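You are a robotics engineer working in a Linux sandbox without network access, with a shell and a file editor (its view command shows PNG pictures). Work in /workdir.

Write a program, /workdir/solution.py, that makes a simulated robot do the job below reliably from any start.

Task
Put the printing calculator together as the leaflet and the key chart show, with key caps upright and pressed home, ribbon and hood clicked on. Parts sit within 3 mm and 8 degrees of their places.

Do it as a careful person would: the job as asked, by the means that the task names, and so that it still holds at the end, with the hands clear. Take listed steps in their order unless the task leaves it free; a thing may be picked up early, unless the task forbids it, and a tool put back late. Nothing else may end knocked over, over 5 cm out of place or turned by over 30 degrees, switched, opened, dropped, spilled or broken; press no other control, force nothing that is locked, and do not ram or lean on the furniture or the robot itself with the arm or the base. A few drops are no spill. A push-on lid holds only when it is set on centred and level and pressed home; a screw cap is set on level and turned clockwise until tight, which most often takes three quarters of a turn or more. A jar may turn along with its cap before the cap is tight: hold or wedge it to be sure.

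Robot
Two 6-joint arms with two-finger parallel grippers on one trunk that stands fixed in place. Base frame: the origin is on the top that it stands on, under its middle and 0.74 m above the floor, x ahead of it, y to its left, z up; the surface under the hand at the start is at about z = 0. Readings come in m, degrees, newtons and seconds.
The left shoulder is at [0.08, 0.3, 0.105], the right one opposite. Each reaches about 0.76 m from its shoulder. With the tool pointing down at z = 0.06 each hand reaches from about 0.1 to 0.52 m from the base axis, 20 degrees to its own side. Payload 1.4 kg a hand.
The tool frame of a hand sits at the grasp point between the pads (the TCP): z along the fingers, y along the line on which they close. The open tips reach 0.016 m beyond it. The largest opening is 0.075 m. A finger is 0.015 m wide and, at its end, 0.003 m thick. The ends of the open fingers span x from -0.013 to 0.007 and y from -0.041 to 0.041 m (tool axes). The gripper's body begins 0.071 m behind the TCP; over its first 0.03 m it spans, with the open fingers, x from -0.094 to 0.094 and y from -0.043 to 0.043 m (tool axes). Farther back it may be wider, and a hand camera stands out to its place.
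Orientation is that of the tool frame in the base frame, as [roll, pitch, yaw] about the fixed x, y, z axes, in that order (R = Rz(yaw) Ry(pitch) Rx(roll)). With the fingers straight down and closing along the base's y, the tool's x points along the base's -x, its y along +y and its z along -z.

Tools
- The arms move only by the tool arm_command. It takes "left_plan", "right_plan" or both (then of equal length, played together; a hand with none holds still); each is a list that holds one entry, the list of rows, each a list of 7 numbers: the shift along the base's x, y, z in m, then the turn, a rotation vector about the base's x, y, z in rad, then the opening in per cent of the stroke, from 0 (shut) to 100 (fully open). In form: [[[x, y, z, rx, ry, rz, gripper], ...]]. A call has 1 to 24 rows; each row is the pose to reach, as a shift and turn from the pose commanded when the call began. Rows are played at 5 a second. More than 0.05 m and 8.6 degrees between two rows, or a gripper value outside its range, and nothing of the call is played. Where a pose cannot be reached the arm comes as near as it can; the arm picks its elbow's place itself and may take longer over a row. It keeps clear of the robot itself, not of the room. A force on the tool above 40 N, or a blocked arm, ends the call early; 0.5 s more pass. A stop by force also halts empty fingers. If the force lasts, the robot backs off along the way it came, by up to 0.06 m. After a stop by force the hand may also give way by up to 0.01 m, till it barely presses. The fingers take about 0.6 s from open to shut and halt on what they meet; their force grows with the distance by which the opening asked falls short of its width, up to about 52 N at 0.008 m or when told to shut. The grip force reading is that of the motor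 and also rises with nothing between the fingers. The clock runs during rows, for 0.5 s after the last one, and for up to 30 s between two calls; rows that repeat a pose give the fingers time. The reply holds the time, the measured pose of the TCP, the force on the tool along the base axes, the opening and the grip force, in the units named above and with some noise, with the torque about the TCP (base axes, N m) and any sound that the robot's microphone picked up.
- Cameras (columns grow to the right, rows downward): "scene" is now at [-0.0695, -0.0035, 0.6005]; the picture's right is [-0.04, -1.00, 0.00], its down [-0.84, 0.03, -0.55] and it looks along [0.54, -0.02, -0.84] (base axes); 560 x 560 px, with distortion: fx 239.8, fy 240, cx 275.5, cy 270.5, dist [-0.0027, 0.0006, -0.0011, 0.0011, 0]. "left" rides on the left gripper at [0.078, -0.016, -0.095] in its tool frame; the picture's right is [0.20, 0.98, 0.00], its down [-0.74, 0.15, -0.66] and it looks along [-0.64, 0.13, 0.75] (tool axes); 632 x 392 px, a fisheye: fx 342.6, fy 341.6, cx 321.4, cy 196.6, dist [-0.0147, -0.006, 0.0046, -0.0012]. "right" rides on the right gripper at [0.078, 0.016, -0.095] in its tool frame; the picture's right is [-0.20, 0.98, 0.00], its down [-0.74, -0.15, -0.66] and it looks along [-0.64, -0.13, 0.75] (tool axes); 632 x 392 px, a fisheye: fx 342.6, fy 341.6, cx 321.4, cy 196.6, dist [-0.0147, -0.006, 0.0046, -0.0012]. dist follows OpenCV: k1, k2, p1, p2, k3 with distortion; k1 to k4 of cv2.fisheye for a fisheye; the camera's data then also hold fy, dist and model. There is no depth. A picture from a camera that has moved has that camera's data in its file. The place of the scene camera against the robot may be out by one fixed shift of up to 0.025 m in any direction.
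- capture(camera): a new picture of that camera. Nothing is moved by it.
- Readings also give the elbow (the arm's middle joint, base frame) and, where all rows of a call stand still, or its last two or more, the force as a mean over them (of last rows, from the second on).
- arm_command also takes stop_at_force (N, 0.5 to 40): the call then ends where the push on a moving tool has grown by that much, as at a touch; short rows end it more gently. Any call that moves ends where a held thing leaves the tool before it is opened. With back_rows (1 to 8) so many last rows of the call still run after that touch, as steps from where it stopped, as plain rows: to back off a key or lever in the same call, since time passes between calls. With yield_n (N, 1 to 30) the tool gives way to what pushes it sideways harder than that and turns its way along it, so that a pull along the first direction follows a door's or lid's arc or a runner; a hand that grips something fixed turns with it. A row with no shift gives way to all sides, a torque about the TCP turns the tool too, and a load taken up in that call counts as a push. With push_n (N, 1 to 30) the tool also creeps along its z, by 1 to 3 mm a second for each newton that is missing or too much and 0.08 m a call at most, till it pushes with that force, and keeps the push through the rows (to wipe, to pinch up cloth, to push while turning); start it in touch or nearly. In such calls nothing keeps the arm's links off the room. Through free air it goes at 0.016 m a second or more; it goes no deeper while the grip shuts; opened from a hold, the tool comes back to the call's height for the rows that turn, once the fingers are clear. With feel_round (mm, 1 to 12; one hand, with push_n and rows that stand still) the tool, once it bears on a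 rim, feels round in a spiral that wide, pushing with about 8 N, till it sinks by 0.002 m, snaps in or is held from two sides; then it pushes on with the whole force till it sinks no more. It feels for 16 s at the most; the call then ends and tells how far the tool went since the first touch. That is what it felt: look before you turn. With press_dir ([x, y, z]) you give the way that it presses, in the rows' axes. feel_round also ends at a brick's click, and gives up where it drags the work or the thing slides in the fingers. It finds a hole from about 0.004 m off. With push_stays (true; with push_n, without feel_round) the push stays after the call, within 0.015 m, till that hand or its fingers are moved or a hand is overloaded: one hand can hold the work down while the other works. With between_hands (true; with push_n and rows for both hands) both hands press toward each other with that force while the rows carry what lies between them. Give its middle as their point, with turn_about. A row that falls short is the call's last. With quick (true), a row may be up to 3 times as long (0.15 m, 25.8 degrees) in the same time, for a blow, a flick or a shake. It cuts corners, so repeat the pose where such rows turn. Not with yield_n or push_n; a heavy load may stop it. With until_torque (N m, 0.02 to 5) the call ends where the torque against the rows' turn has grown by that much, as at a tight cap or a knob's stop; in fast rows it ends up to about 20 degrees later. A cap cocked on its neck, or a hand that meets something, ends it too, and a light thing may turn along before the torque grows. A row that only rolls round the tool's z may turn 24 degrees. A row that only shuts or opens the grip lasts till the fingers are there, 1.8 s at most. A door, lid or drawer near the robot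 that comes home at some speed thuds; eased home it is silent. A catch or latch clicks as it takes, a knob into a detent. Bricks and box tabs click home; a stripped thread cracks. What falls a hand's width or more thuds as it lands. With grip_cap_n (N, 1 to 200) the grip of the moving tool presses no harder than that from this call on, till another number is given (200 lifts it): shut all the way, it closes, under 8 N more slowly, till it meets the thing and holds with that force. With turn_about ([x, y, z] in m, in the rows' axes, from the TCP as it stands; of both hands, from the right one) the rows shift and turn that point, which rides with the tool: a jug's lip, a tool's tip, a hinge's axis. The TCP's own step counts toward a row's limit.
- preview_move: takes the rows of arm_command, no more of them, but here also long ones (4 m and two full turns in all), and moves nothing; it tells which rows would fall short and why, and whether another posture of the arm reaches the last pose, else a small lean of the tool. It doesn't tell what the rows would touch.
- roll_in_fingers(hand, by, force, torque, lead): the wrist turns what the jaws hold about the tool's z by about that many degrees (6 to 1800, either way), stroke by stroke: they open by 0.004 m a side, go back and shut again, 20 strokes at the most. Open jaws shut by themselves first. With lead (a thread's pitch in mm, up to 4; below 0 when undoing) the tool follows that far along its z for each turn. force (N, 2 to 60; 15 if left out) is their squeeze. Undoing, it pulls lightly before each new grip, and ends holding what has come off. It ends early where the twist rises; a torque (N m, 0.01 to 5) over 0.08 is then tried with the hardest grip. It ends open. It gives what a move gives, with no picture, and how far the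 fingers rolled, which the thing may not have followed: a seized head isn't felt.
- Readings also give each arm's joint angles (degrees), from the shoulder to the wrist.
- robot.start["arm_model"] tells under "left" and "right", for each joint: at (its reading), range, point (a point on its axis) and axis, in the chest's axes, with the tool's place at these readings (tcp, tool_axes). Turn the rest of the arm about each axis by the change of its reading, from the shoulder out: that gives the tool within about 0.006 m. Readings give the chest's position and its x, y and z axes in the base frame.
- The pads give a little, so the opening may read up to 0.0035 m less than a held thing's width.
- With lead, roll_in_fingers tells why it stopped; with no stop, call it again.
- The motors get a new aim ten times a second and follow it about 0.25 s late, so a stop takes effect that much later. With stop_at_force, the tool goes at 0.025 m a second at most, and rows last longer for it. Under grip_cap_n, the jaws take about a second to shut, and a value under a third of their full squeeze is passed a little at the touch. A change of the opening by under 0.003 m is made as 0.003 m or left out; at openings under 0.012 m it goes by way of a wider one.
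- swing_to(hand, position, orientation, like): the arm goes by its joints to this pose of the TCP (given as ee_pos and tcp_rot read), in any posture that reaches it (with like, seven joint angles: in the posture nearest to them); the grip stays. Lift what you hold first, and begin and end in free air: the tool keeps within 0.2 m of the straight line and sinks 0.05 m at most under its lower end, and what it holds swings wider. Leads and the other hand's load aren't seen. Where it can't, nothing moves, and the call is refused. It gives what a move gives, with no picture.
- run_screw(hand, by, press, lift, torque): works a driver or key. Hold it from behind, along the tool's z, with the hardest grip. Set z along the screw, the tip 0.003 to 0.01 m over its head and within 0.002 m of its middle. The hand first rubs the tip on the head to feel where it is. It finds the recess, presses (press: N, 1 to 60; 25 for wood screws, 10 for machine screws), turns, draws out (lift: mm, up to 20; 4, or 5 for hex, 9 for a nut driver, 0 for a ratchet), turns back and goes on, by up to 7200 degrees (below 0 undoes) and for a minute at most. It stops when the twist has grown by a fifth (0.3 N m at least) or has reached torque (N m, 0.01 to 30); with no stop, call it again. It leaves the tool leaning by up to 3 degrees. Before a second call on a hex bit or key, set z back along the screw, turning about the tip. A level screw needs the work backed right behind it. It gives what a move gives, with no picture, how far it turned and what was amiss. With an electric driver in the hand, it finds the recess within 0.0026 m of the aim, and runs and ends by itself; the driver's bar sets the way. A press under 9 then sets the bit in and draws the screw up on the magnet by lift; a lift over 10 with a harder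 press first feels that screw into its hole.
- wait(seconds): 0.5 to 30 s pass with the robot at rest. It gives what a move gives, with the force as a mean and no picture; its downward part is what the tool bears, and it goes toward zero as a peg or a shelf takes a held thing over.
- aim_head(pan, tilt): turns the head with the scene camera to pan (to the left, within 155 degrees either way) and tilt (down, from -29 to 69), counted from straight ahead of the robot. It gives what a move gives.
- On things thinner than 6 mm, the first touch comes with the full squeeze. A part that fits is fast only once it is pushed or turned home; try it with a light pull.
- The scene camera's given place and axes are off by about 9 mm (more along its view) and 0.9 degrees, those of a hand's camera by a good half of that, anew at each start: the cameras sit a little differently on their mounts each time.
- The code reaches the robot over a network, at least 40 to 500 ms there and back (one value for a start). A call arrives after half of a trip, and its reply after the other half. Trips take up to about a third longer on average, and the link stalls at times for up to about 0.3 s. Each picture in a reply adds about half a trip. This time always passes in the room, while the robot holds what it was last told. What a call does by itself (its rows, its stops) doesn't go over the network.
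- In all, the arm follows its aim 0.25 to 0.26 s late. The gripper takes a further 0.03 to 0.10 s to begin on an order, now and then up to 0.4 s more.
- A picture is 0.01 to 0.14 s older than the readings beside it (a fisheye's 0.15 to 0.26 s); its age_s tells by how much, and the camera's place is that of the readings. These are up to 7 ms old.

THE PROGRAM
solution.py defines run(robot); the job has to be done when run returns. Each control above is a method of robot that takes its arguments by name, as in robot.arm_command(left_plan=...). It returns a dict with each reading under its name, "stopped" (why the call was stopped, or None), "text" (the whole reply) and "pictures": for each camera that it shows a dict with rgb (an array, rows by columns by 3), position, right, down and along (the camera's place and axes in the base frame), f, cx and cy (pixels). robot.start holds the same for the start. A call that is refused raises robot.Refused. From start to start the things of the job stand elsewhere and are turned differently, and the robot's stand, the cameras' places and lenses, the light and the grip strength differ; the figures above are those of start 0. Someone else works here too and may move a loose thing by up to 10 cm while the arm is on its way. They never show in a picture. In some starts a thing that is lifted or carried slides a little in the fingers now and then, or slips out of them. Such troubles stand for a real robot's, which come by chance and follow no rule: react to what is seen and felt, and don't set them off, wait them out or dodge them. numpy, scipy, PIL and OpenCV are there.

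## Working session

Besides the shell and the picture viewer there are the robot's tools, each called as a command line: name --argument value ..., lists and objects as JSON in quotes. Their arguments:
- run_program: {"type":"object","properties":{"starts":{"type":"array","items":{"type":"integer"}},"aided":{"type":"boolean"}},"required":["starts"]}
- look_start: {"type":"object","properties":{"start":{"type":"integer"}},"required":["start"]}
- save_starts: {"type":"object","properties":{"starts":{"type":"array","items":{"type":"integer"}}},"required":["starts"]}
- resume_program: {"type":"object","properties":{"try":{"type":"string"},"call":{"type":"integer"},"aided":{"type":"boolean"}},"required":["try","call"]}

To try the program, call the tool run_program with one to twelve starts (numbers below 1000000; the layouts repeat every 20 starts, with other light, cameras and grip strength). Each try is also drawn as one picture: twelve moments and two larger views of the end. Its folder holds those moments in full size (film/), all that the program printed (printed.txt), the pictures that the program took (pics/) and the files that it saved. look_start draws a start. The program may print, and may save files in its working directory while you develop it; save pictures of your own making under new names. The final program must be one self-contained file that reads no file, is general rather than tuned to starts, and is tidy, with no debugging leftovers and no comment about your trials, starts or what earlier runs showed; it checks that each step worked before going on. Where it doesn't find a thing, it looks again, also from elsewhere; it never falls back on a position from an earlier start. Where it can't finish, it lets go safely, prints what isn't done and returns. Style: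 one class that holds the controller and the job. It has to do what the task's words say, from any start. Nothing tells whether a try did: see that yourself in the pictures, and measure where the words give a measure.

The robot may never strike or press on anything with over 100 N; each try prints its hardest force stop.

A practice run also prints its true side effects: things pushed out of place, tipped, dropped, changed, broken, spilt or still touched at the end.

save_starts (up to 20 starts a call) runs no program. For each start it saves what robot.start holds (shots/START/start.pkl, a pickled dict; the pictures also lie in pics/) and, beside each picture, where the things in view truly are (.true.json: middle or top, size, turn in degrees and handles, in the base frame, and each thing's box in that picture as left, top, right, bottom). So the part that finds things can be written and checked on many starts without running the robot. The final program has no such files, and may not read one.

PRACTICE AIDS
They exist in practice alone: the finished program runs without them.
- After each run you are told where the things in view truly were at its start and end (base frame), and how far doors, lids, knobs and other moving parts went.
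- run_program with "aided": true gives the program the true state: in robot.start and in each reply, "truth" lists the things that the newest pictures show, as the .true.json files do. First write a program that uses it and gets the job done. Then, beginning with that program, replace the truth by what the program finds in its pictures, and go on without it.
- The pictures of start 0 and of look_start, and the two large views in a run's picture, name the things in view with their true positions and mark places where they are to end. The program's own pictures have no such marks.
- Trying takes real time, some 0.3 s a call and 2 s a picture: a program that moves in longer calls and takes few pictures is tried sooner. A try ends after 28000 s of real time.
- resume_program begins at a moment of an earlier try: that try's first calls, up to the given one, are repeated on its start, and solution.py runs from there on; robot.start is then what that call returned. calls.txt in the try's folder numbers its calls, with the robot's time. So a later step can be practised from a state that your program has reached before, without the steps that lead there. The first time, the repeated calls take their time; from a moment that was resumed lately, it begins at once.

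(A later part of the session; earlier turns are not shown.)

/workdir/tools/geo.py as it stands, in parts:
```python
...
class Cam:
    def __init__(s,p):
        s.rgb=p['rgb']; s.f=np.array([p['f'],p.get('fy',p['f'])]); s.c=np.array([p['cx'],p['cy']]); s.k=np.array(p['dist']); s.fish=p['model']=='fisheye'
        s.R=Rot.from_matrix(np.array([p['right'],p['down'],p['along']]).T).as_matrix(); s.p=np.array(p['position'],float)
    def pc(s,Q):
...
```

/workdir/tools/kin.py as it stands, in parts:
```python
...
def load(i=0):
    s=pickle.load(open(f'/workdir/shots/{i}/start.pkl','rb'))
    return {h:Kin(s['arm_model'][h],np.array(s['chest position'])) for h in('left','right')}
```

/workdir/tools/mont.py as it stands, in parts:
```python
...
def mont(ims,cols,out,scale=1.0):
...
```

View /workdir/scratch/z.png

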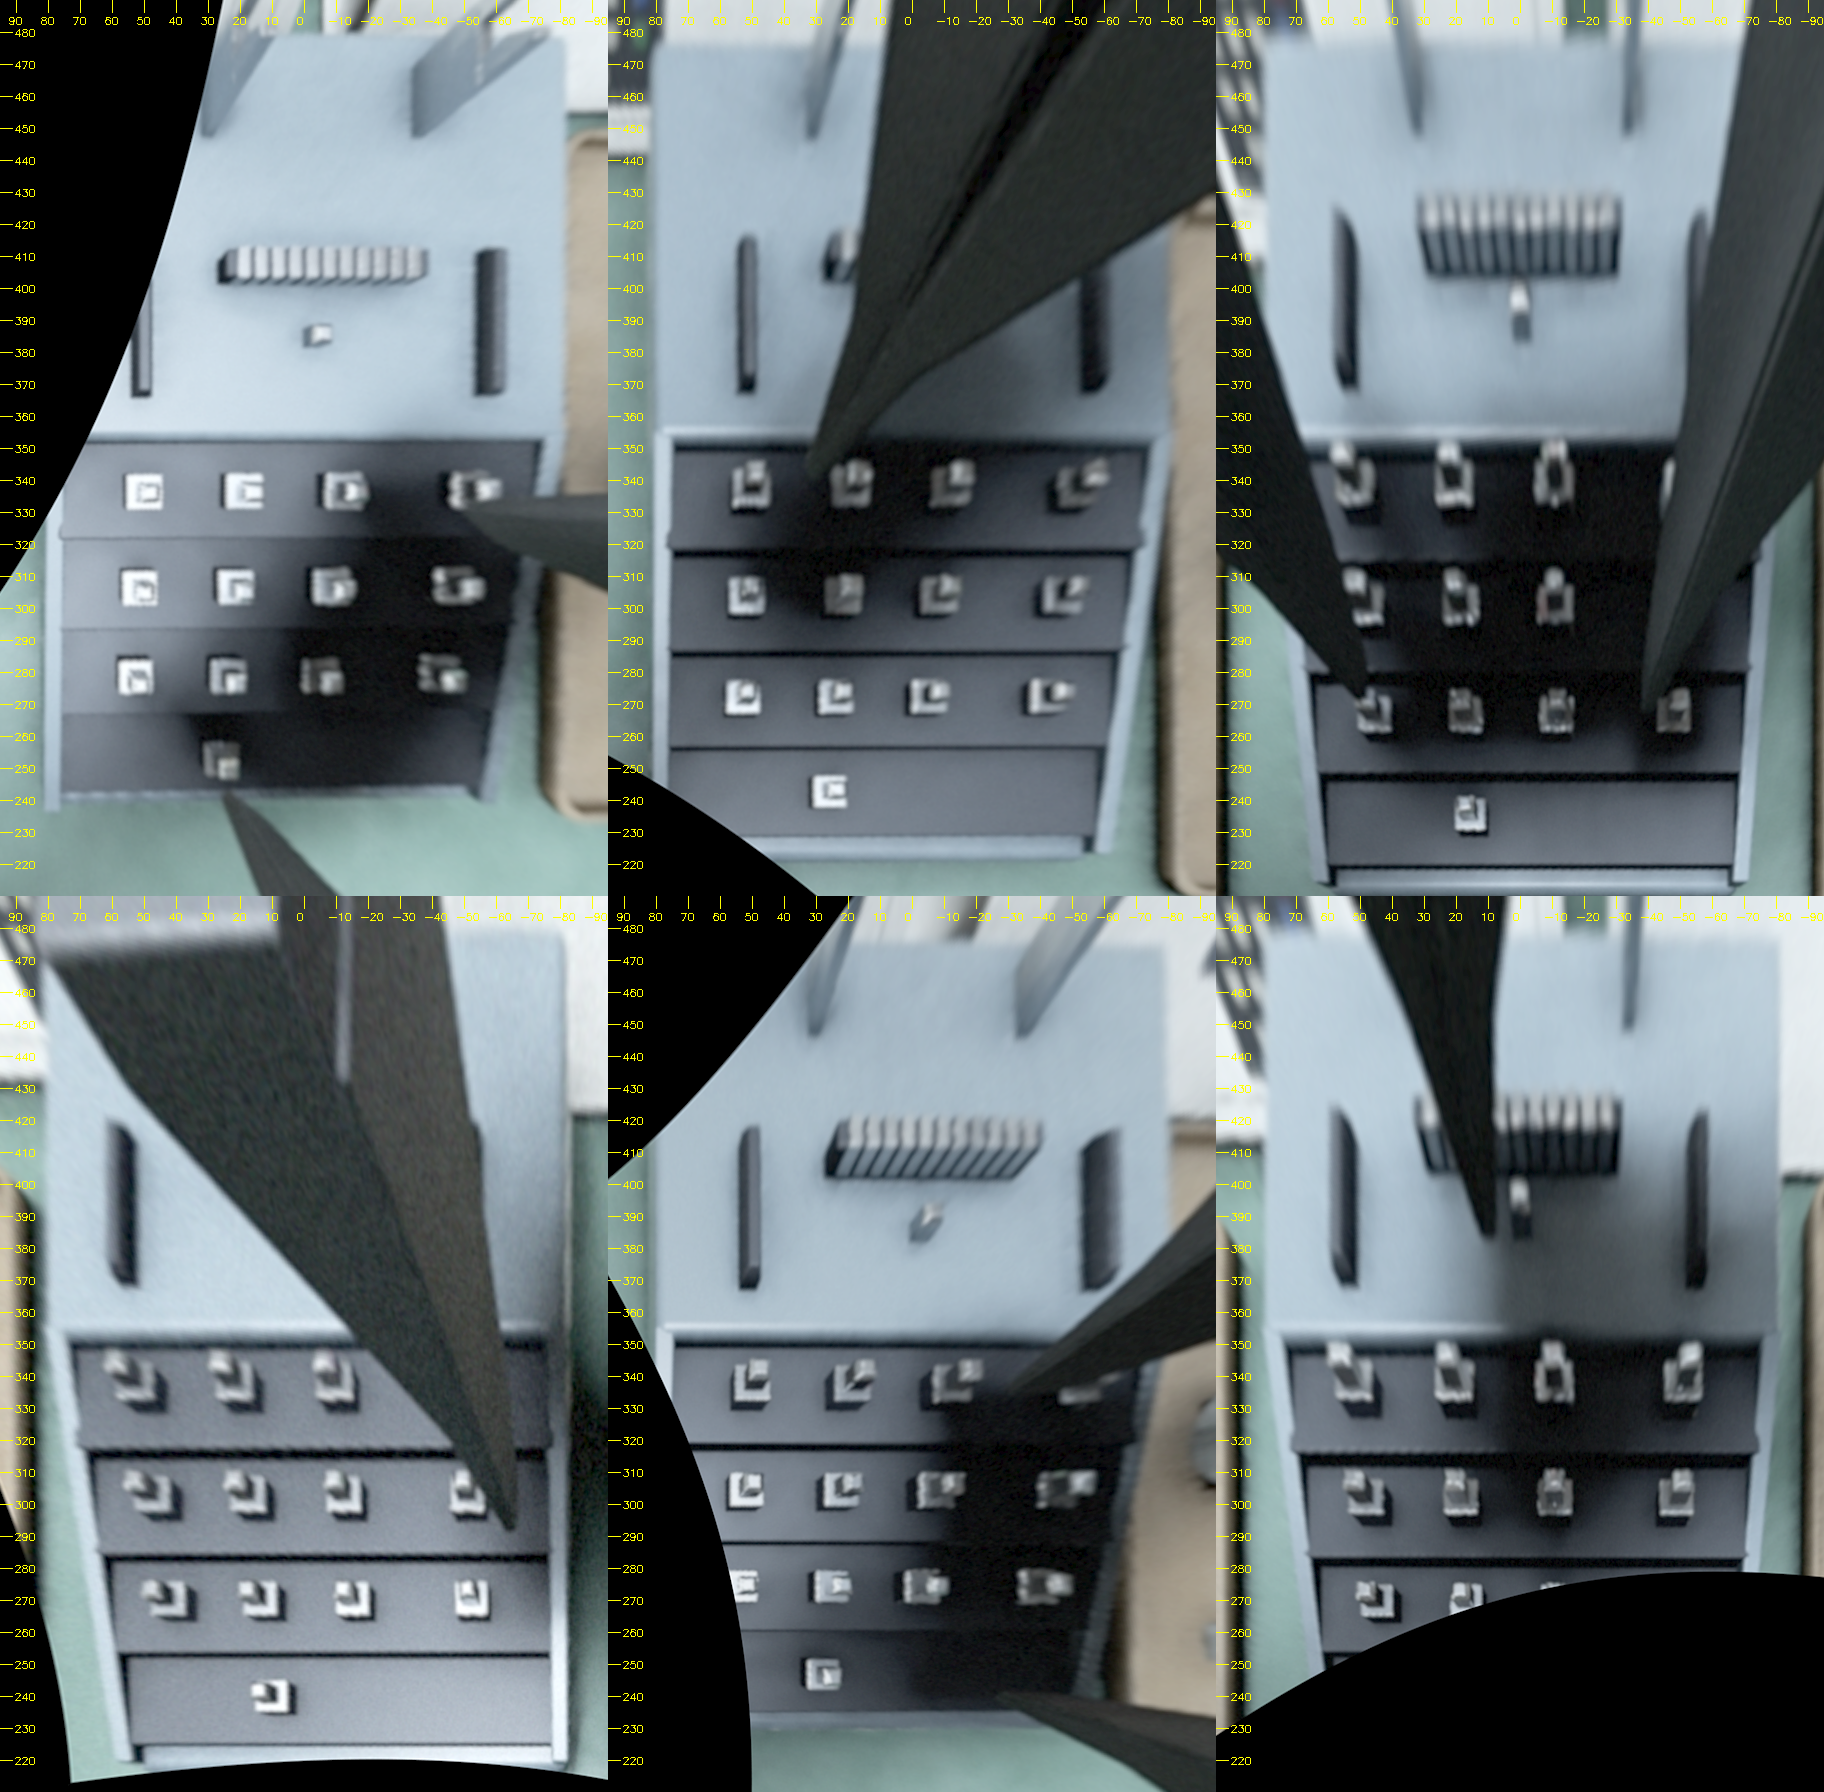

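```bash
cd /workdir; mkdir -p src; cat > tools/core.py <<'EOF'
import numpy as np, cv2, pickle
from scipy.spatial import ConvexHull
from scipy.spatial.transform import Rotation

def pose(R=None, p=(0, 0, 0)):
    T = np.eye(4)
    if R is not None: T[:3, :3] = R
    T[:3, 3] = p
    return T
def inv(T):
    return pose(T[:3, :3].T, -T[:3, :3].T @ T[:3, 3])
def apply(T, P):
    return np.asarray(P, float) @ T[:3, :3].T + T[:3, 3]
def rotm(v): return Rotation.from_rotvec(v).as_matrix()
def rotv(R): return Rotation.from_matrix(R[:3, :3]).as_rotvec()
def twist(x): return pose(rotm(x[3:]), x[:3])
def untwist(T): return np.r_[T[:3, 3], rotv(T)]
def unit(v): return v / (np.linalg.norm(v, axis=-1, keepdims=True) + 1e-12)

class View:
    def __init__(s, pic):
        s.rgb = pic['rgb']
        s.image = cv2.GaussianBlur(pic['rgb'].astype(np.float32), (0, 0), 0.6)
        s.f = np.array([pic['f'], pic.get('fy', pic['f'])]); s.c = np.array([pic['cx'], pic['cy']])
        s.k = np.array(pic['dist']); s.fish = pic['model'] == 'fisheye'
        s.read = pose(Rotation.from_matrix(np.array([pic['right'], pic['down'], pic['along']]).T).as_matrix(), np.array(pic['position']) * 1000)
    def project(s, Q):
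        r = np.hypot(Q[..., 0], Q[..., 1]) + 1e-9
        if s.fish:
            t = np.arctan2(r, Q[..., 2]); t2 = t * t; k = s.k
            d = t * (1 + t2 * (k[0] + t2 * (k[1] + t2 * (k[2] + t2 * k[3]))))
        else:
            t = r / np.maximum(Q[..., 2], 1e-3); d = t * (1 + t * t * (s.k[0] + t * t * s.k[1]))
        return Q[..., :2] * (d / r)[..., None] * s.f + s.c
    def rays(s, uv):
        m = (np.asarray(uv, float) - s.c) / s.f; d = np.linalg.norm(m, axis=-1) + 1e-9; t = d; k = s.k
        for _ in range(4):
            t2 = t * t
            t = d / (1 + t2 * (k[0] + t2 * (k[1] + (t2 * (k[2] + t2 * k[3]) if s.fish else 0))))
        if not s.fish: t = np.arctan(t)
        return np.concatenate([m * (np.sin(t) / d)[..., None], np.cos(t)[..., None]], -1)
    def sample(s, uv):
        uv = uv.astype(np.float32)
        return cv2.remap(s.image, uv[..., 0], uv[..., 1], cv2.INTER_CUBIC, borderMode=cv2.BORDER_REPLICATE)
    def inside(s, uv, m=4):
        h, w = s.rgb.shape[:2]
        return (uv[..., 0] > m) & (uv[..., 0] < w - 1 - m) & (uv[..., 1] > m) & (uv[..., 1] < h - 1 - m)

class Solid:
    def __init__(s, points, colour, side=0.45, step=3.0):
        s.v = np.array(points, float); hull = ConvexHull(s.v)
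        s.planes, face = np.unique(np.round(hull.equations, 4) + 0.0, axis=0, return_inverse=True)
        s.centre = s.v.mean(0); s.radius = np.linalg.norm(s.v - s.centre, axis=1).max()
        s.tones = np.outer(side + (1 - side) * np.clip(s.planes[:, 2], 0, 1), colour)
        s.idx = []
        for i, (tri, nb) in enumerate(zip(hull.simplices, hull.neighbors)):
            for k in range(3):
                if nb[k] > i and face[nb[k]] != face[i] and step:
                    a, b = np.delete(tri, k); n = int(round(np.linalg.norm(s.v[a] - s.v[b]) / step))
                    s.idx += [(a, b, (j + 1) / (n + 1)) for j in range(n)]
    def points(s, v=None):
        v = s.v if v is None else v
        if not s.idx: return np.zeros((0, 3)), np.zeros((0, 3))
        a, b, f = np.array(s.idx).T; a = v[a.astype(int)]; b = v[b.astype(int)]
        return a + (b - a) * f[:, None], unit(b - a)

class Model:
    def __init__(s, solids):
        s.solids = solids
        s.P, s.T = (np.vstack(a) for a in zip(*(o.points() for o in solids)))

def cast(scene, D):
    """scene: list of (model, camera-from-model)."""
    depth = np.full(len(D), np.inf); tone = np.full((len(D), 3), np.nan); who = np.full(len(D), -1)
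    for g, (model, T) in enumerate(scene):
        o = inv(T)[:3, 3]; E = D @ T[:3, :3]
        for s in model.solids:
            c = s.centre - o
            i = np.flatnonzero(c @ c - (E @ c) ** 2 < s.radius ** 2)
            if not len(i): continue
            den = E[i] @ s.planes[:, :3].T + 1e-12
            t = -(s.planes[:, :3] @ o + s.planes[:, 3]) / den
            enter = np.where(den < 0, t, -np.inf); face = enter.argmax(1); enter = enter.max(1)
            ok = (enter < np.where(den > 0, t, np.inf).min(1)) & (enter < depth[i]) & (enter > 0)
            depth[i[ok]] = enter[ok]; tone[i[ok]] = s.tones[face[ok]]; who[i[ok]] = g
    return depth, tone, who

def visible_edges(view, model, T, others=(), contrast=0.25):
    Q = apply(T, model.P); uv = view.project(Q)
    i = np.flatnonzero(view.inside(uv) & (Q[:, 2] > 10))
    scene = [(model, T), *others]
    dist = np.linalg.norm(Q[i], axis=1)
    keep = cast(scene, Q[i] / dist[:, None])[0] > dist - 0.7
    i, dist = i[keep], dist[keep]
    t = view.project(Q[i] + model.T[i] @ T[:3, :3].T * 0.1) - uv[i]
    stretch = np.linalg.norm(t, axis=1) / 0.1 * dist / view.f[0]
    n = unit(t)[:, ::-1] * [1, -1]
    off = np.array([-2.4, -0.4, 0.4, 2.4])
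    depth, tone, who = cast(scene, view.rays(uv[i][:, None] + n[:, None] * off[:, None]).reshape(-1, 3))
    depth, tone, who = depth.reshape(-1, 4), tone.reshape(-1, 4, 3), who.reshape(-1, 4)
    free = np.isnan(tone[:, 1:3, 0]).any(1)
    z = np.nan_to_num(tone, nan=-100)
    d = z[:, 2] - z[:, 1]; size = np.linalg.norm(d, axis=1)
    clean = np.linalg.norm(z[:, 0] - z[:, 1], axis=1) + np.linalg.norm(z[:, 3] - z[:, 2], axis=1) < 0.6 * size
    strong = free | (size > contrast * np.linalg.norm(z[:, 2] + z[:, 1], axis=1) / 2)
    ok = clean & strong & (size > 1) & (stretch > 0.3) & ~((who > 0) & (depth < dist[:, None] - 1)).any(1)
    return i[ok], uv[i][ok], n[ok], np.where(free[:, None], 0, unit(d))[ok]

def edge_response(view, uv, n, want, reach):
    s = np.arange(-reach - 1.5, reach + 1.6, 0.5)
    line = uv[:, None] + n[:, None] * s[:, None]; t = n[:, None, ::-1] * [1, -1]
    prof = (view.sample(line - t * 1.2) + view.sample(line) + view.sample(line + t * 1.2)) / 3
    g = prof[:, 4:] - prof[:, :-4]
    level = (prof[:, 4:] + prof[:, :-4]).mean(2) / 2 + 14
    r = np.where(want.any(1)[:, None], (g * want[:, None]).sum(2), np.linalg.norm(g, axis=2)) / 1.732
    return s[2:-2], r, level, g.mean(2)

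def edge_peaks(view, uv, n, want, reach, floor=0.13):
    s, r, level, g = edge_response(view, uv, n, want, reach)
    a, b, c = r[:, :-2], r[:, 1:-1], r[:, 2:]
    q = b / level[:, 1:-1]
    q = np.where((b > a) & (b >= c) & (q > floor), q, 0)
    at = s[1:-1] + 0.25 * (a - c) / np.minimum(a - 2 * b + c, -1e-6)
    k = np.argsort(-q, axis=1)[:, :3]
    return np.take_along_axis(at, k, 1), np.take_along_axis(q, k, 1), np.sign(np.take_along_axis(g[:, 1:-1], k, 1))

def jacobian(view, T, P, n):
    base = view.project(apply(T, P)); J = []
    for e in np.diag([.01] * 3 + [1e-4] * 3):
        J.append(((view.project(apply(T @ twist(e), P)) - base) * n).sum(1) / e.max())
    return base, np.array(J).T

def fit(view, model, T, others=(), sigma=(20, 20, 20, .1, .1, .1), reaches=(8, 3), prior=None):
    prior = T if prior is None else prior; W = np.diag(1 / np.array(sigma, float) ** 2)
    for reach in reaches:
        i, uv, n, want = visible_edges(view, model, T, others)
        if len(i) < 6: return T, 0, None
        at, q, pol = edge_peaks(view, uv, n, want, reach)
        for scale in np.geomspace(reach * 0.7, 0.7, 7):
            now, J = jacobian(view, T, model.P[i], n)
            e = at - ((now - uv) * n).sum(1)[:, None]
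            w = np.minimum(q, 0.5) * 2 / (1 + (e / scale) ** 2) ** 2
            k = w.argmax(1)[:, None]; e, w = np.take_along_axis(e, k, 1)[:, 0], np.take_along_axis(w, k, 1)[:, 0]
            H = J.T @ (J * w[:, None]) + W
            T = T @ twist(np.linalg.solve(H, J.T @ (w * e) - W @ untwist(inv(prior) @ T)))
    good = (np.abs(e) < 1) & (w > 0)
    return T, good.mean(), dict(i=i, uv=uv + n * np.take_along_axis(at, k, 1), n=n, w=w, e=e, q=np.take_along_axis(q, k, 1)[:, 0], pol=np.take_along_axis(pol, k, 1)[:, 0], H=H)

def search(view, model, T, others=(), span=40, rolls=(-4, 0, 4), count=3):
    """Camera turns that bring the model's edges onto the picture's, best first."""
    i, uv, n, want = visible_edges(view, model, T, others)
    grey = np.log(cv2.GaussianBlur(view.image.mean(2), (0, 0), 2.0) + 14)
    gx, gy = (cv2.Sobel(grey, cv2.CV_32F, *d) / 8 for d in ((1, 0), (0, 1)))
    k = np.arange(0, len(i), max(1, len(i) // 300)); Q = apply(T, model.P[i[k]]); n = n[k]; sign = np.sign(want[k].sum(1))
    a = np.arange(-span, span + 1, 3) / view.f[0]
    turns = np.array([(x, y, np.radians(z)) for x in a for y in a for z in rolls])
    u = view.project(np.einsum('tij,nj->tni', rotm(turns), Q)).astype(np.float32)
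    g = sum(cv2.remap(d, u[..., 0], u[..., 1], cv2.INTER_LINEAR) * n[:, j] for j, d in enumerate((gx, gy)))
    score = np.clip(np.where(sign == 0, np.abs(g) * 0.5, g * sign), -0.05, 0.1).mean(1)
    out = []
    for _ in range(count):
        b = score.argmax(); out.append(pose(rotm(turns[b])) @ T)
        score[np.abs(turns[:, :2] - turns[b, :2]).max(1) < 7 / view.f[0]] = -9
    return out

def block(x, y, z):
    return [(a, b, c) for a in x for b in y for c in z]

def draw(view, items, scale=2):
    im = (255 * (view.rgb[:, :, ::-1] / 255.) ** 0.6).astype(np.uint8)
    im = cv2.resize(im, None, fx=scale, fy=scale, interpolation=cv2.INTER_CUBIC)
    for uv, col in items:
        for u in uv:
            if np.abs(u).max() < 5000: cv2.circle(im, tuple(int(v) for v in ((u + .5) * scale - .5) * 16), 12, col, -1, cv2.LINE_AA, 4)
    return np.ascontiguousarray(im[::-1, ::-1]) if view.fish else im

def mount(hand):
    s = 1 if hand == 'left' else -1
    R = np.array([[.2029 * s, .9792, 0], [-.7384, .153 * s, -.6568], [-.6431, .1333 * s, .7541]]).T
    return pose(Rotation.from_matrix(R).as_matrix(), (78, -16.2 * s, -95.2))
EOF
cat > scratch/m0.py <<'EOF'
import sys; sys.path.insert(0,'tools')
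from core import *
for h in ('left','right'):
  A=[]
  for i in range(20):
    s=pickle.load(open(f'shots/{i}/start.pkl','rb'))
    T=pose(Rotation.from_euler('xyz',s[h+'_tcp_rot'],degrees=True).as_matrix(),np.array(s[h+'_ee_pos'])*1000)
    A.append(untwist(inv(mount(h))@inv(T)@View(s['pictures'][h]).read))
  A=np.array(A);A[:,3:]*=57.3; print(A.mean(0).round(3),A.std(0).round(3))
EOF
python3 scratch/m0.py
```

```text
[ 0.161  0.204  0.194  0.016 -0.    -0.   ] [1.105 0.797 0.856 0.051 0.054 0.052]
[-0.035  0.041  0.198  0.016 -0.013 -0.008] [0.239 0.264 0.197 0.053 0.051 0.046]
```

```bash
cd /workdir; cat > scratch/m1.py <<'EOF'
import sys; sys.path.insert(0,'tools')
from core import *
np.set_printoptions(suppress=True,linewidth=160)
L=pickle.load(open('runs/005_start0/log.pkl','rb'))['pics']
for k,(tag,h,p,s,t) in enumerate(L):
    if h=='scene' or (k>54 and k%4): continue
    T=pose(Rotation.from_euler('xyz',s[h+'_tcp_rot'],degrees=True).as_matrix(),np.array(s[h+'_ee_pos'])*1000)
    M=inv(T)@View(p).read
    d=M[:3,3]-mount(h)[:3,3]
    print(k,h,d.round(1),(T[:3,:3]@d).round(1),np.degrees(rotv(M@inv(mount(h)))).round(2),s[h+'_opening'])
for i in range(8):
  for h in('left','right'):
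    s=pickle.load(open(f'shots/{i}/start.pkl','rb'))
    T=pose(Rotation.from_euler('xyz',s[h+'_tcp_rot'],degrees=True).as_matrix(),np.array(s[h+'_ee_pos'])*1000)
    M=inv(T)@View(s['pictures'][h]).read; print(i,h,(T[:3,:3]@(M[:3,3]-mount(h)[:3,3])).round(1))
EOF
python3 scratch/m1.py
```

```text
1 left [-1.5 -1.1 -0.3] [ 1.5 -1.1  0.3] [-0. -0. -0.] 0.075
2 left [-1.2 -1.6 -0. ] [ 1.2 -1.6  0.2] [-0.02 -0.02 -0.03] 0.075
3 left [-1.  -1.3 -0.5] [ 1.1 -1.3  0.2] [ 0.11 -0.04 -0.07] 0.075
4 left [-1.4  0.8 -0.3] [ 1.1 -1.3  0.3] [-0.03 -0.04 -0.03] 0.075
5 left [ 0.9 -1.1  0. ] [ 0.9 -1.  -0. ] [0.02 0.03 0.01] 0.075
6 left [-1.  -1.4  0.1] [ 1.  -1.4 -0. ] [ 0.   -0.06 -0.04] 0.075
7 left [-0.9 -0.8  0.1] [ 0.9 -0.8 -0.1] [ 0.06 -0.06 -0.05] 0.075
8 left [-1.2 -0.9 -0.5] [ 1.2 -0.9  0.2] [0.05 0.04 0.06] 0.075
9 left [-1.4 -1.   0.3] [ 1.4 -1.   0.2] [-0.03 -0.01 -0.08] 0.0
10 left [-1.1 -0.9  0.4] [ 1.2 -0.9  0.1] [ 0.01 -0.07 -0.  ] 0.0
11 left [-1.4 -1.  -0. ] [ 1.3 -1.   0.5] [ 0.02 -0.06 -0.04] 0.0747
12 left [-1.2 -1.   0.6] [ 1.3 -1.   0. ] [ 0.01 -0.07 -0.07] 0.0225
13 left [-1.6 -0.2  0.5] [ 1.  -1.3  0.3] [ 0.03 -0.03  0.  ] 0.075
14 left [-1.3  1.1  0.5] [ 1.1 -1.4  0.2] [-0.08 -0.06  0.  ] 0.075
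15 left [-1.4  0.9  0.4] [ 0.9 -1.5  0.1] [-0.03 -0.06 -0.04] 0.075
16 left [-1.3  0.9  0.1] [ 0.9 -1.3  0.1] [-0.09 -0.06 -0.05] 0.075
17 left [-1.5  1.1  0.5] [ 1.1 -1.5  0.4] [-0.03 -0.07  0.  ] 0.075
18 left [-1.4  1.2  0.7] [ 1.2 -1.5  0.3] [-0.07 -0.05  0.  ] 0.075
19 left [-1.4  1.   0.5] [ 1.  -1.5  0.4] [-0.1  -0.04 -0.03] 0.075
20 left [-0.6  1.4 -0.2] [ 0.7 -1.4  0.2] [-0.09  0.01 -0.04] 0.075
21 left [-1.7 -0.6 -0.1] [ 0.9 -1.6  0.1] [-0.05 -0.04 -0.09] 0.0
22 left [-1.  -1.  -0.1] [ 1.  -0.9  0.1] [ 0.04 -0.07 -0.01] 0.075
23 right [ 0.3  0.2 -0.1] [-0.3  0.2  0.1] [ 0.03 -0.01 -0.01] 0.075
24 right [-0.3  0.1  0.1] [0.3 0.1 0.1] [-0.01  0.   -0.04] 0.075
25 right [-0.1  0.2 -0.1] [0.1 0.2 0.1] [ 0.04 -0.03 -0.04] 0.075
26 right [0.1 0.1 0.3] [ 0.   0.1 -0.3] [-0.01 -0.06 -0.02] 0.075
27 right [-0.3  0.2  0.1] [-0.   0.3 -0.1] [ 0.01  0.05 -0.06] 0.075
28 right [-0.   0.3  0.2] [ 0.   0.3 -0.2] [-0.01 -0.01 -0.02] 0.075
29 right [0.1 0.2 0.3] [ 0.   0.2 -0.4] [-0.02 -0.04 -0.1 ] 0.075
30 right [-0.6  0.2 -0.1] [-0.2  0.5  0.3] [ 0.06  0.05 -0.07] 0.075
31 right [-0.5  0.2  0.2] [-0.2  0.6 -0. ] [ 0.05  0.02 -0.06] 0.075
32 right [ 0.2  0.4 -0. ] [-0.2  0.4  0. ] [ 0.05  0.01 -0.07] 0.075
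33 right [ 0.3  0.1 -0.1] [-0.3  0.1  0.1] [ 0.01 -0.06  0.01] 0.075
34 right [-0.   0.4  0.2] [ 0.   0.4 -0.2] [ 0.02 -0.04  0.01] 0.075
35 right [0.5 0.8 0.2] [-0.6  0.8 -0.1] [-0.05 -0.13 -0.08] 0.075
36 right [-0.1  0.3  0.1] [ 0.1  0.3 -0. ] [ 0.06 -0.05 -0.05] 0.0
37 right [0.  0.3 0. ] [-0.   0.3 -0. ] [ 0.04  0.02 -0.05] 0.0
38 right [-0.3  0.6 -0.1] [0.2 0.6 0.3] [-0.02 -0.   -0.01] 0.075
39 right [-0.2  0.1  0.1] [ 0.2  0.1 -0. ] [ 0.02 -0.02 -0.08] 0.0228
40 right [0.1 0.1 0. ] [-0.1  0.  -0. ] [-0.    0.02 -0.09] 0.0747
41 right [-0.3  0.3  0.4] [-0.3  0.4 -0.2] [-0.04  0.01 -0.1 ] 0.0747
42 right [-0.5  0.3  0.2] [-0.3  0.5 -0. ] [ 0.01  0.05 -0.02] 0.0747
43 right [-0.4  0.2  0.3] [-0.2  0.5 -0.2] [-0.02  0.02 -0.06] 0.0747
44 right [-0.3  0.4  0.2] [-0.4  0.3 -0. ] [ 0.02  0.01 -0.02] 0.0747
45 right [-0.4  0.1  0.2] [-0.1  0.5  0.1] [ 0.01 -0.02 -0.02] 0.0747
46 right [-0.4  0.2  0.1] [-0.2  0.4  0.2] [-0.04  0.04 -0.09] 0.0747
47 right [-0.3 -0.2  0. ] [-0.1  0.4 -0. ] [-0.01  0.08 -0.02] 0.0747
48 right [-0.   0.6 -0.1] [-0.4  0.5  0.1] [ 0.03 -0.03 -0.01] 0.0
49 right [-0.1 -0.   0. ] [ 0.1 -0.  -0. ] [-0.   -0.01 -0.05] 0.0747
50 left [-1.1 -1.2 -0. ] [ 1.1 -1.3  0.2] [ 0.05 -0.03 -0.06] 0.0222
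51 left [-1.1 -1.3 -0.1] [ 1.1 -1.4  0.2] [ 0.02 -0.01 -0.06] 0.0222
52 left [-1.1 -1.2  0.2] [ 1.1 -1.2 -0.1] [ 0.   -0.07 -0.02] 0.0222
53 left [-1.2 -1.3  0.3] [ 1.2 -1.3 -0.1] [-0.01 -0.07 -0.04] 0.0222
54 left [-1.1 -1.3  0.2] [ 1.1 -1.3 -0.1] [-0.01 -0.07 -0.04] 0.0222
56 left [-1.2 -1.1  0.1] [ 1.2 -1.1  0.1] [ 0.08 -0.03 -0.04] 0.0222
60 left [-1.1 -1.1 -0. ] [ 1.1 -1.1  0.2] [ 0.04 -0.01 -0.05] 0.0222
64 left [-1.4 -1.2 -0.1] [ 1.4 -1.3  0.3] [ 0.02 -0.03 -0.06] 0.0222
68 left [-1.4 -1.1  0. ] [ 1.4 -1.1  0.2] [-0.   -0.05 -0.07] 0.0222
72 left [-1.3 -1.3  0.2] [ 1.4 -1.3  0. ] [ 0.04 -0.07 -0.  ] 0.0222
76 left [-1.2 -1.1  0.2] [ 1.2 -1.2 -0. ] [-0.02 -0.09 -0.09] 0.0222
80 left [-1.3 -1.6 -0. ] [ 1.3 -1.6  0.2] [ 0.04 -0.02 -0.06] 0.0222
84 left [-1.3 -1.4  0. ] [ 1.3 -1.4  0.2] [-0.02 -0.04 -0.05] 0.0222
0 left [ 1.2 -1.5  0.2]
0 right [-0.3  0.4 -0.1]
1 left [ 1.  -1.3  0.2]
1 right [-0.1  0.4 -0.2]
2 left [1.8 0.8 0.2]
2 right [-0.4 -0.3 -0.4]
3 left [-0.9  1.6  0.3]
3 right [ 0.3 -0.5  0.1]
4 left [1.1 0.6 0.2]
4 right [ 0.2 -0.3 -0. ]
5 left [ 0.9  0.8 -2.6]
5 right [ 0.5  0.1 -0.1]
6 left [-1.2  0.4  0.2]
6 right [ 0.5 -0.2 -0.2]
7 left [-1.5 -0.3  0.3]
7 right [ 0.4 -0.3 -0.2]
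```

```bash
cd /workdir; cat > tools/models.py <<'EOF'
from core import *
BLUE=(125,145,160); DARK=(48,50,60); STEEL=(150,152,155); BLACK=(30,32,38); GRIP=(22,24,24)
CP=dict(w=80,back=125,front=-125,deckx=2,deck=52,cheek=75,cheekz0=31,cheekz1=52,tx0=-120,tx=31,tz0=29,tz=6,
 sx0=-106,sx=31,c0=51,c1=20,c2=-11,c3=-51,plate=5.5,platez=6,pegw=2.5,pegz=11,
 rx0=17,rx1=61,ry=52.5,rw=2.5,rz=4,rtop=7,dx0=52,dx1=60,dy=27,dz=9,px=34,pw=2.5,pz=6,fx=107,fw=10,fy=32.5,ft=1.5,fz=22,ftop=40,fslot=4,fmouth=8,fknee=30,lip=24)
def calc(p,step=3.0):
    p=type('P',(),p); S=[]
    def add(pts,col,side=0.45,st=step): S.append((pts,col,side,st))
    add(block((p.deckx,p.back),(-p.w,p.w),(0,p.deck)),BLUE,.5)
    for s in(1,-1):
        add([(x,s*y,z) for y in(p.cheek,p.w) for x,z in((p.front,0),(p.front,p.cheekz0),(p.deckx,p.cheekz1),(p.deckx,0))],BLUE,.5)
        add([(x,s*p.ry+y,p.deck+z) for x in(p.rx0,p.rx1) for y,z in((-p.rw,0),(p.rw,0),(-p.rw,p.rz),(p.rw,p.rz),(-.5,p.rtop),(.5,p.rtop))],BLACK,.8)
        ys=(s*p.fy-p.ft,s*p.fy+p.ft)
        add(block((p.fx-p.fw,p.fx+p.fw),ys,(p.deck,p.deck+p.fz)),STEEL,.75)
        for t in(1,-1):
            add([(p.fx+t*x,y,p.deck+z) for y in ys for x,z in((p.fw,p.fz),(p.fslot,p.fz),(p.fslot,p.fknee),(p.fmouth,p.ftop),(p.fw,p.ftop))],STEEL,.75)
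    add(block((p.front,p.tx0),(-p.cheek,p.cheek),(0,p.lip)),BLUE,.5)
    add(block((p.dx0,p.dx1),(-p.dy,p.dy),(p.deck,p.deck+p.dz)),(110,110,112),.5)
    add(block((p.px-p.pw,p.px+p.pw),(-p.pw,p.pw),(p.deck,p.deck+p.pz)),STEEL,.5,step/2)
    for r in range(4):
        z=p.tz0+r*p.tz; x=p.sx0+r*p.sx
        add(block((p.tx0+r*p.tx,p.tx0+(r+1)*p.tx if r<3 else p.deckx),(-p.cheek,p.cheek),(0,z)),DARK,.3)
        for y in ((p.c0,p.c1,p.c2,p.c3) if r else (p.c1,)):
            add(block((x-p.plate,x+p.plate),(y-p.plate,y+p.plate),(z,z+p.platez)),STEEL,.2,step*.7)
            add(block((x-p.pegw,x+p.pegw),(y-p.pegw,y+p.pegw),(z+p.platez,z+p.pegz)),STEEL,.6,0)
    return S
FP=dict(tz=8.5,tx0=-2.5,tx1=-12,ty0=0,ty1=2,kz=-18,kx0=-2,kx1=-27,ky0=0.5,ky1=6.3,bz=-57,bx0=-2,bx1=-50,by0=1.5,by1=23.3,topz=-67,fx=-16,fz=5)
def finger(p,o,step=3.0):
    p=type('P',(),p); S=[]
    for s in(1,-1):
        def ring(z,x0,x1,y0,y1): return [(x,s*(o/2+y),z) for x in(x0,x1) for y in(y0,y1)]
        k=ring(p.kz,p.kx0,p.kx1,p.ky0,p.ky1); b=ring(p.bz,p.bx0,p.bx1,p.by0,p.by1)
        S.append((ring(p.tz,p.tx0,p.tx1,p.ty0,p.ty1)+k,GRIP,1,step))
        S.append((k+b,GRIP,1,step))
        S.append((b+ring(p.topz,p.bx0,p.bx1,p.by0,p.by1),GRIP,1,0))
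    S.append((block((-90,5),(-65,65),(-100,-67)),GRIP,1,0))
    return S
def build(S): return Model([Solid(*a) for a in S])
def repoints(model,S): return np.vstack([o.points(np.array(a[0],float))[0] for o,a in zip(model.solids,S)])
EOF
cat > scratch/f1.py <<'EOF'
import sys; sys.path.insert(0,'tools')
from models import *; from mont import mont
np.set_printoptions(suppress=True,linewidth=160,precision=2)
L=pickle.load(open('runs/006_start0/log.pkl','rb'))['pics']
ims=[]
for k in (0,3,6,7,10,13):
    tag,h,p,s,t=L[k]; v=View(p); m=build(finger(FP,s[h+'_opening']*1000))
    T=inv(mount(h))
    T=search(v,m,T,rolls=(0,),count=1)[0]
    T,g,d=fit(v,m,T,sigma=(8,8,8,.01,.01,.01),prior=inv(mount(h)),reaches=(14,8,3))
    print(h,g,inv(T)[:3,3],np.degrees(rotv(mount(h)@T)))
    ims.append(draw(v,[(v.project(apply(T,m.P)),(255,0,0)),(v.project(apply(T,m.P[d['i']])),(0,255,0))],1.5))
mont(ims,2,'scratch/z.png')
EOF
python3 scratch/f1.py
```

```text
left 0.5104166666666666 [  81.37  -16.37 -101.75] [ 0.1   0.74 -0.17]
left 0.6105263157894737 [ 76.72 -16.19 -93.62] [0.05 0.74 0.26]
left 0.9375 [ 78.3  -16.14 -94.83] [0.   0.36 0.05]
right 0.5666666666666667 [  72.07   17.12 -109.5 ] [-0.3   0.4   0.16]
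right 0.7282608695652174 [  69.43   16.51 -103.76] [-0.37  0.38 -0.06]
right 0.8541666666666666 [  70.79   16.54 -104.85] [-0.32 -0.02  0.03]
```

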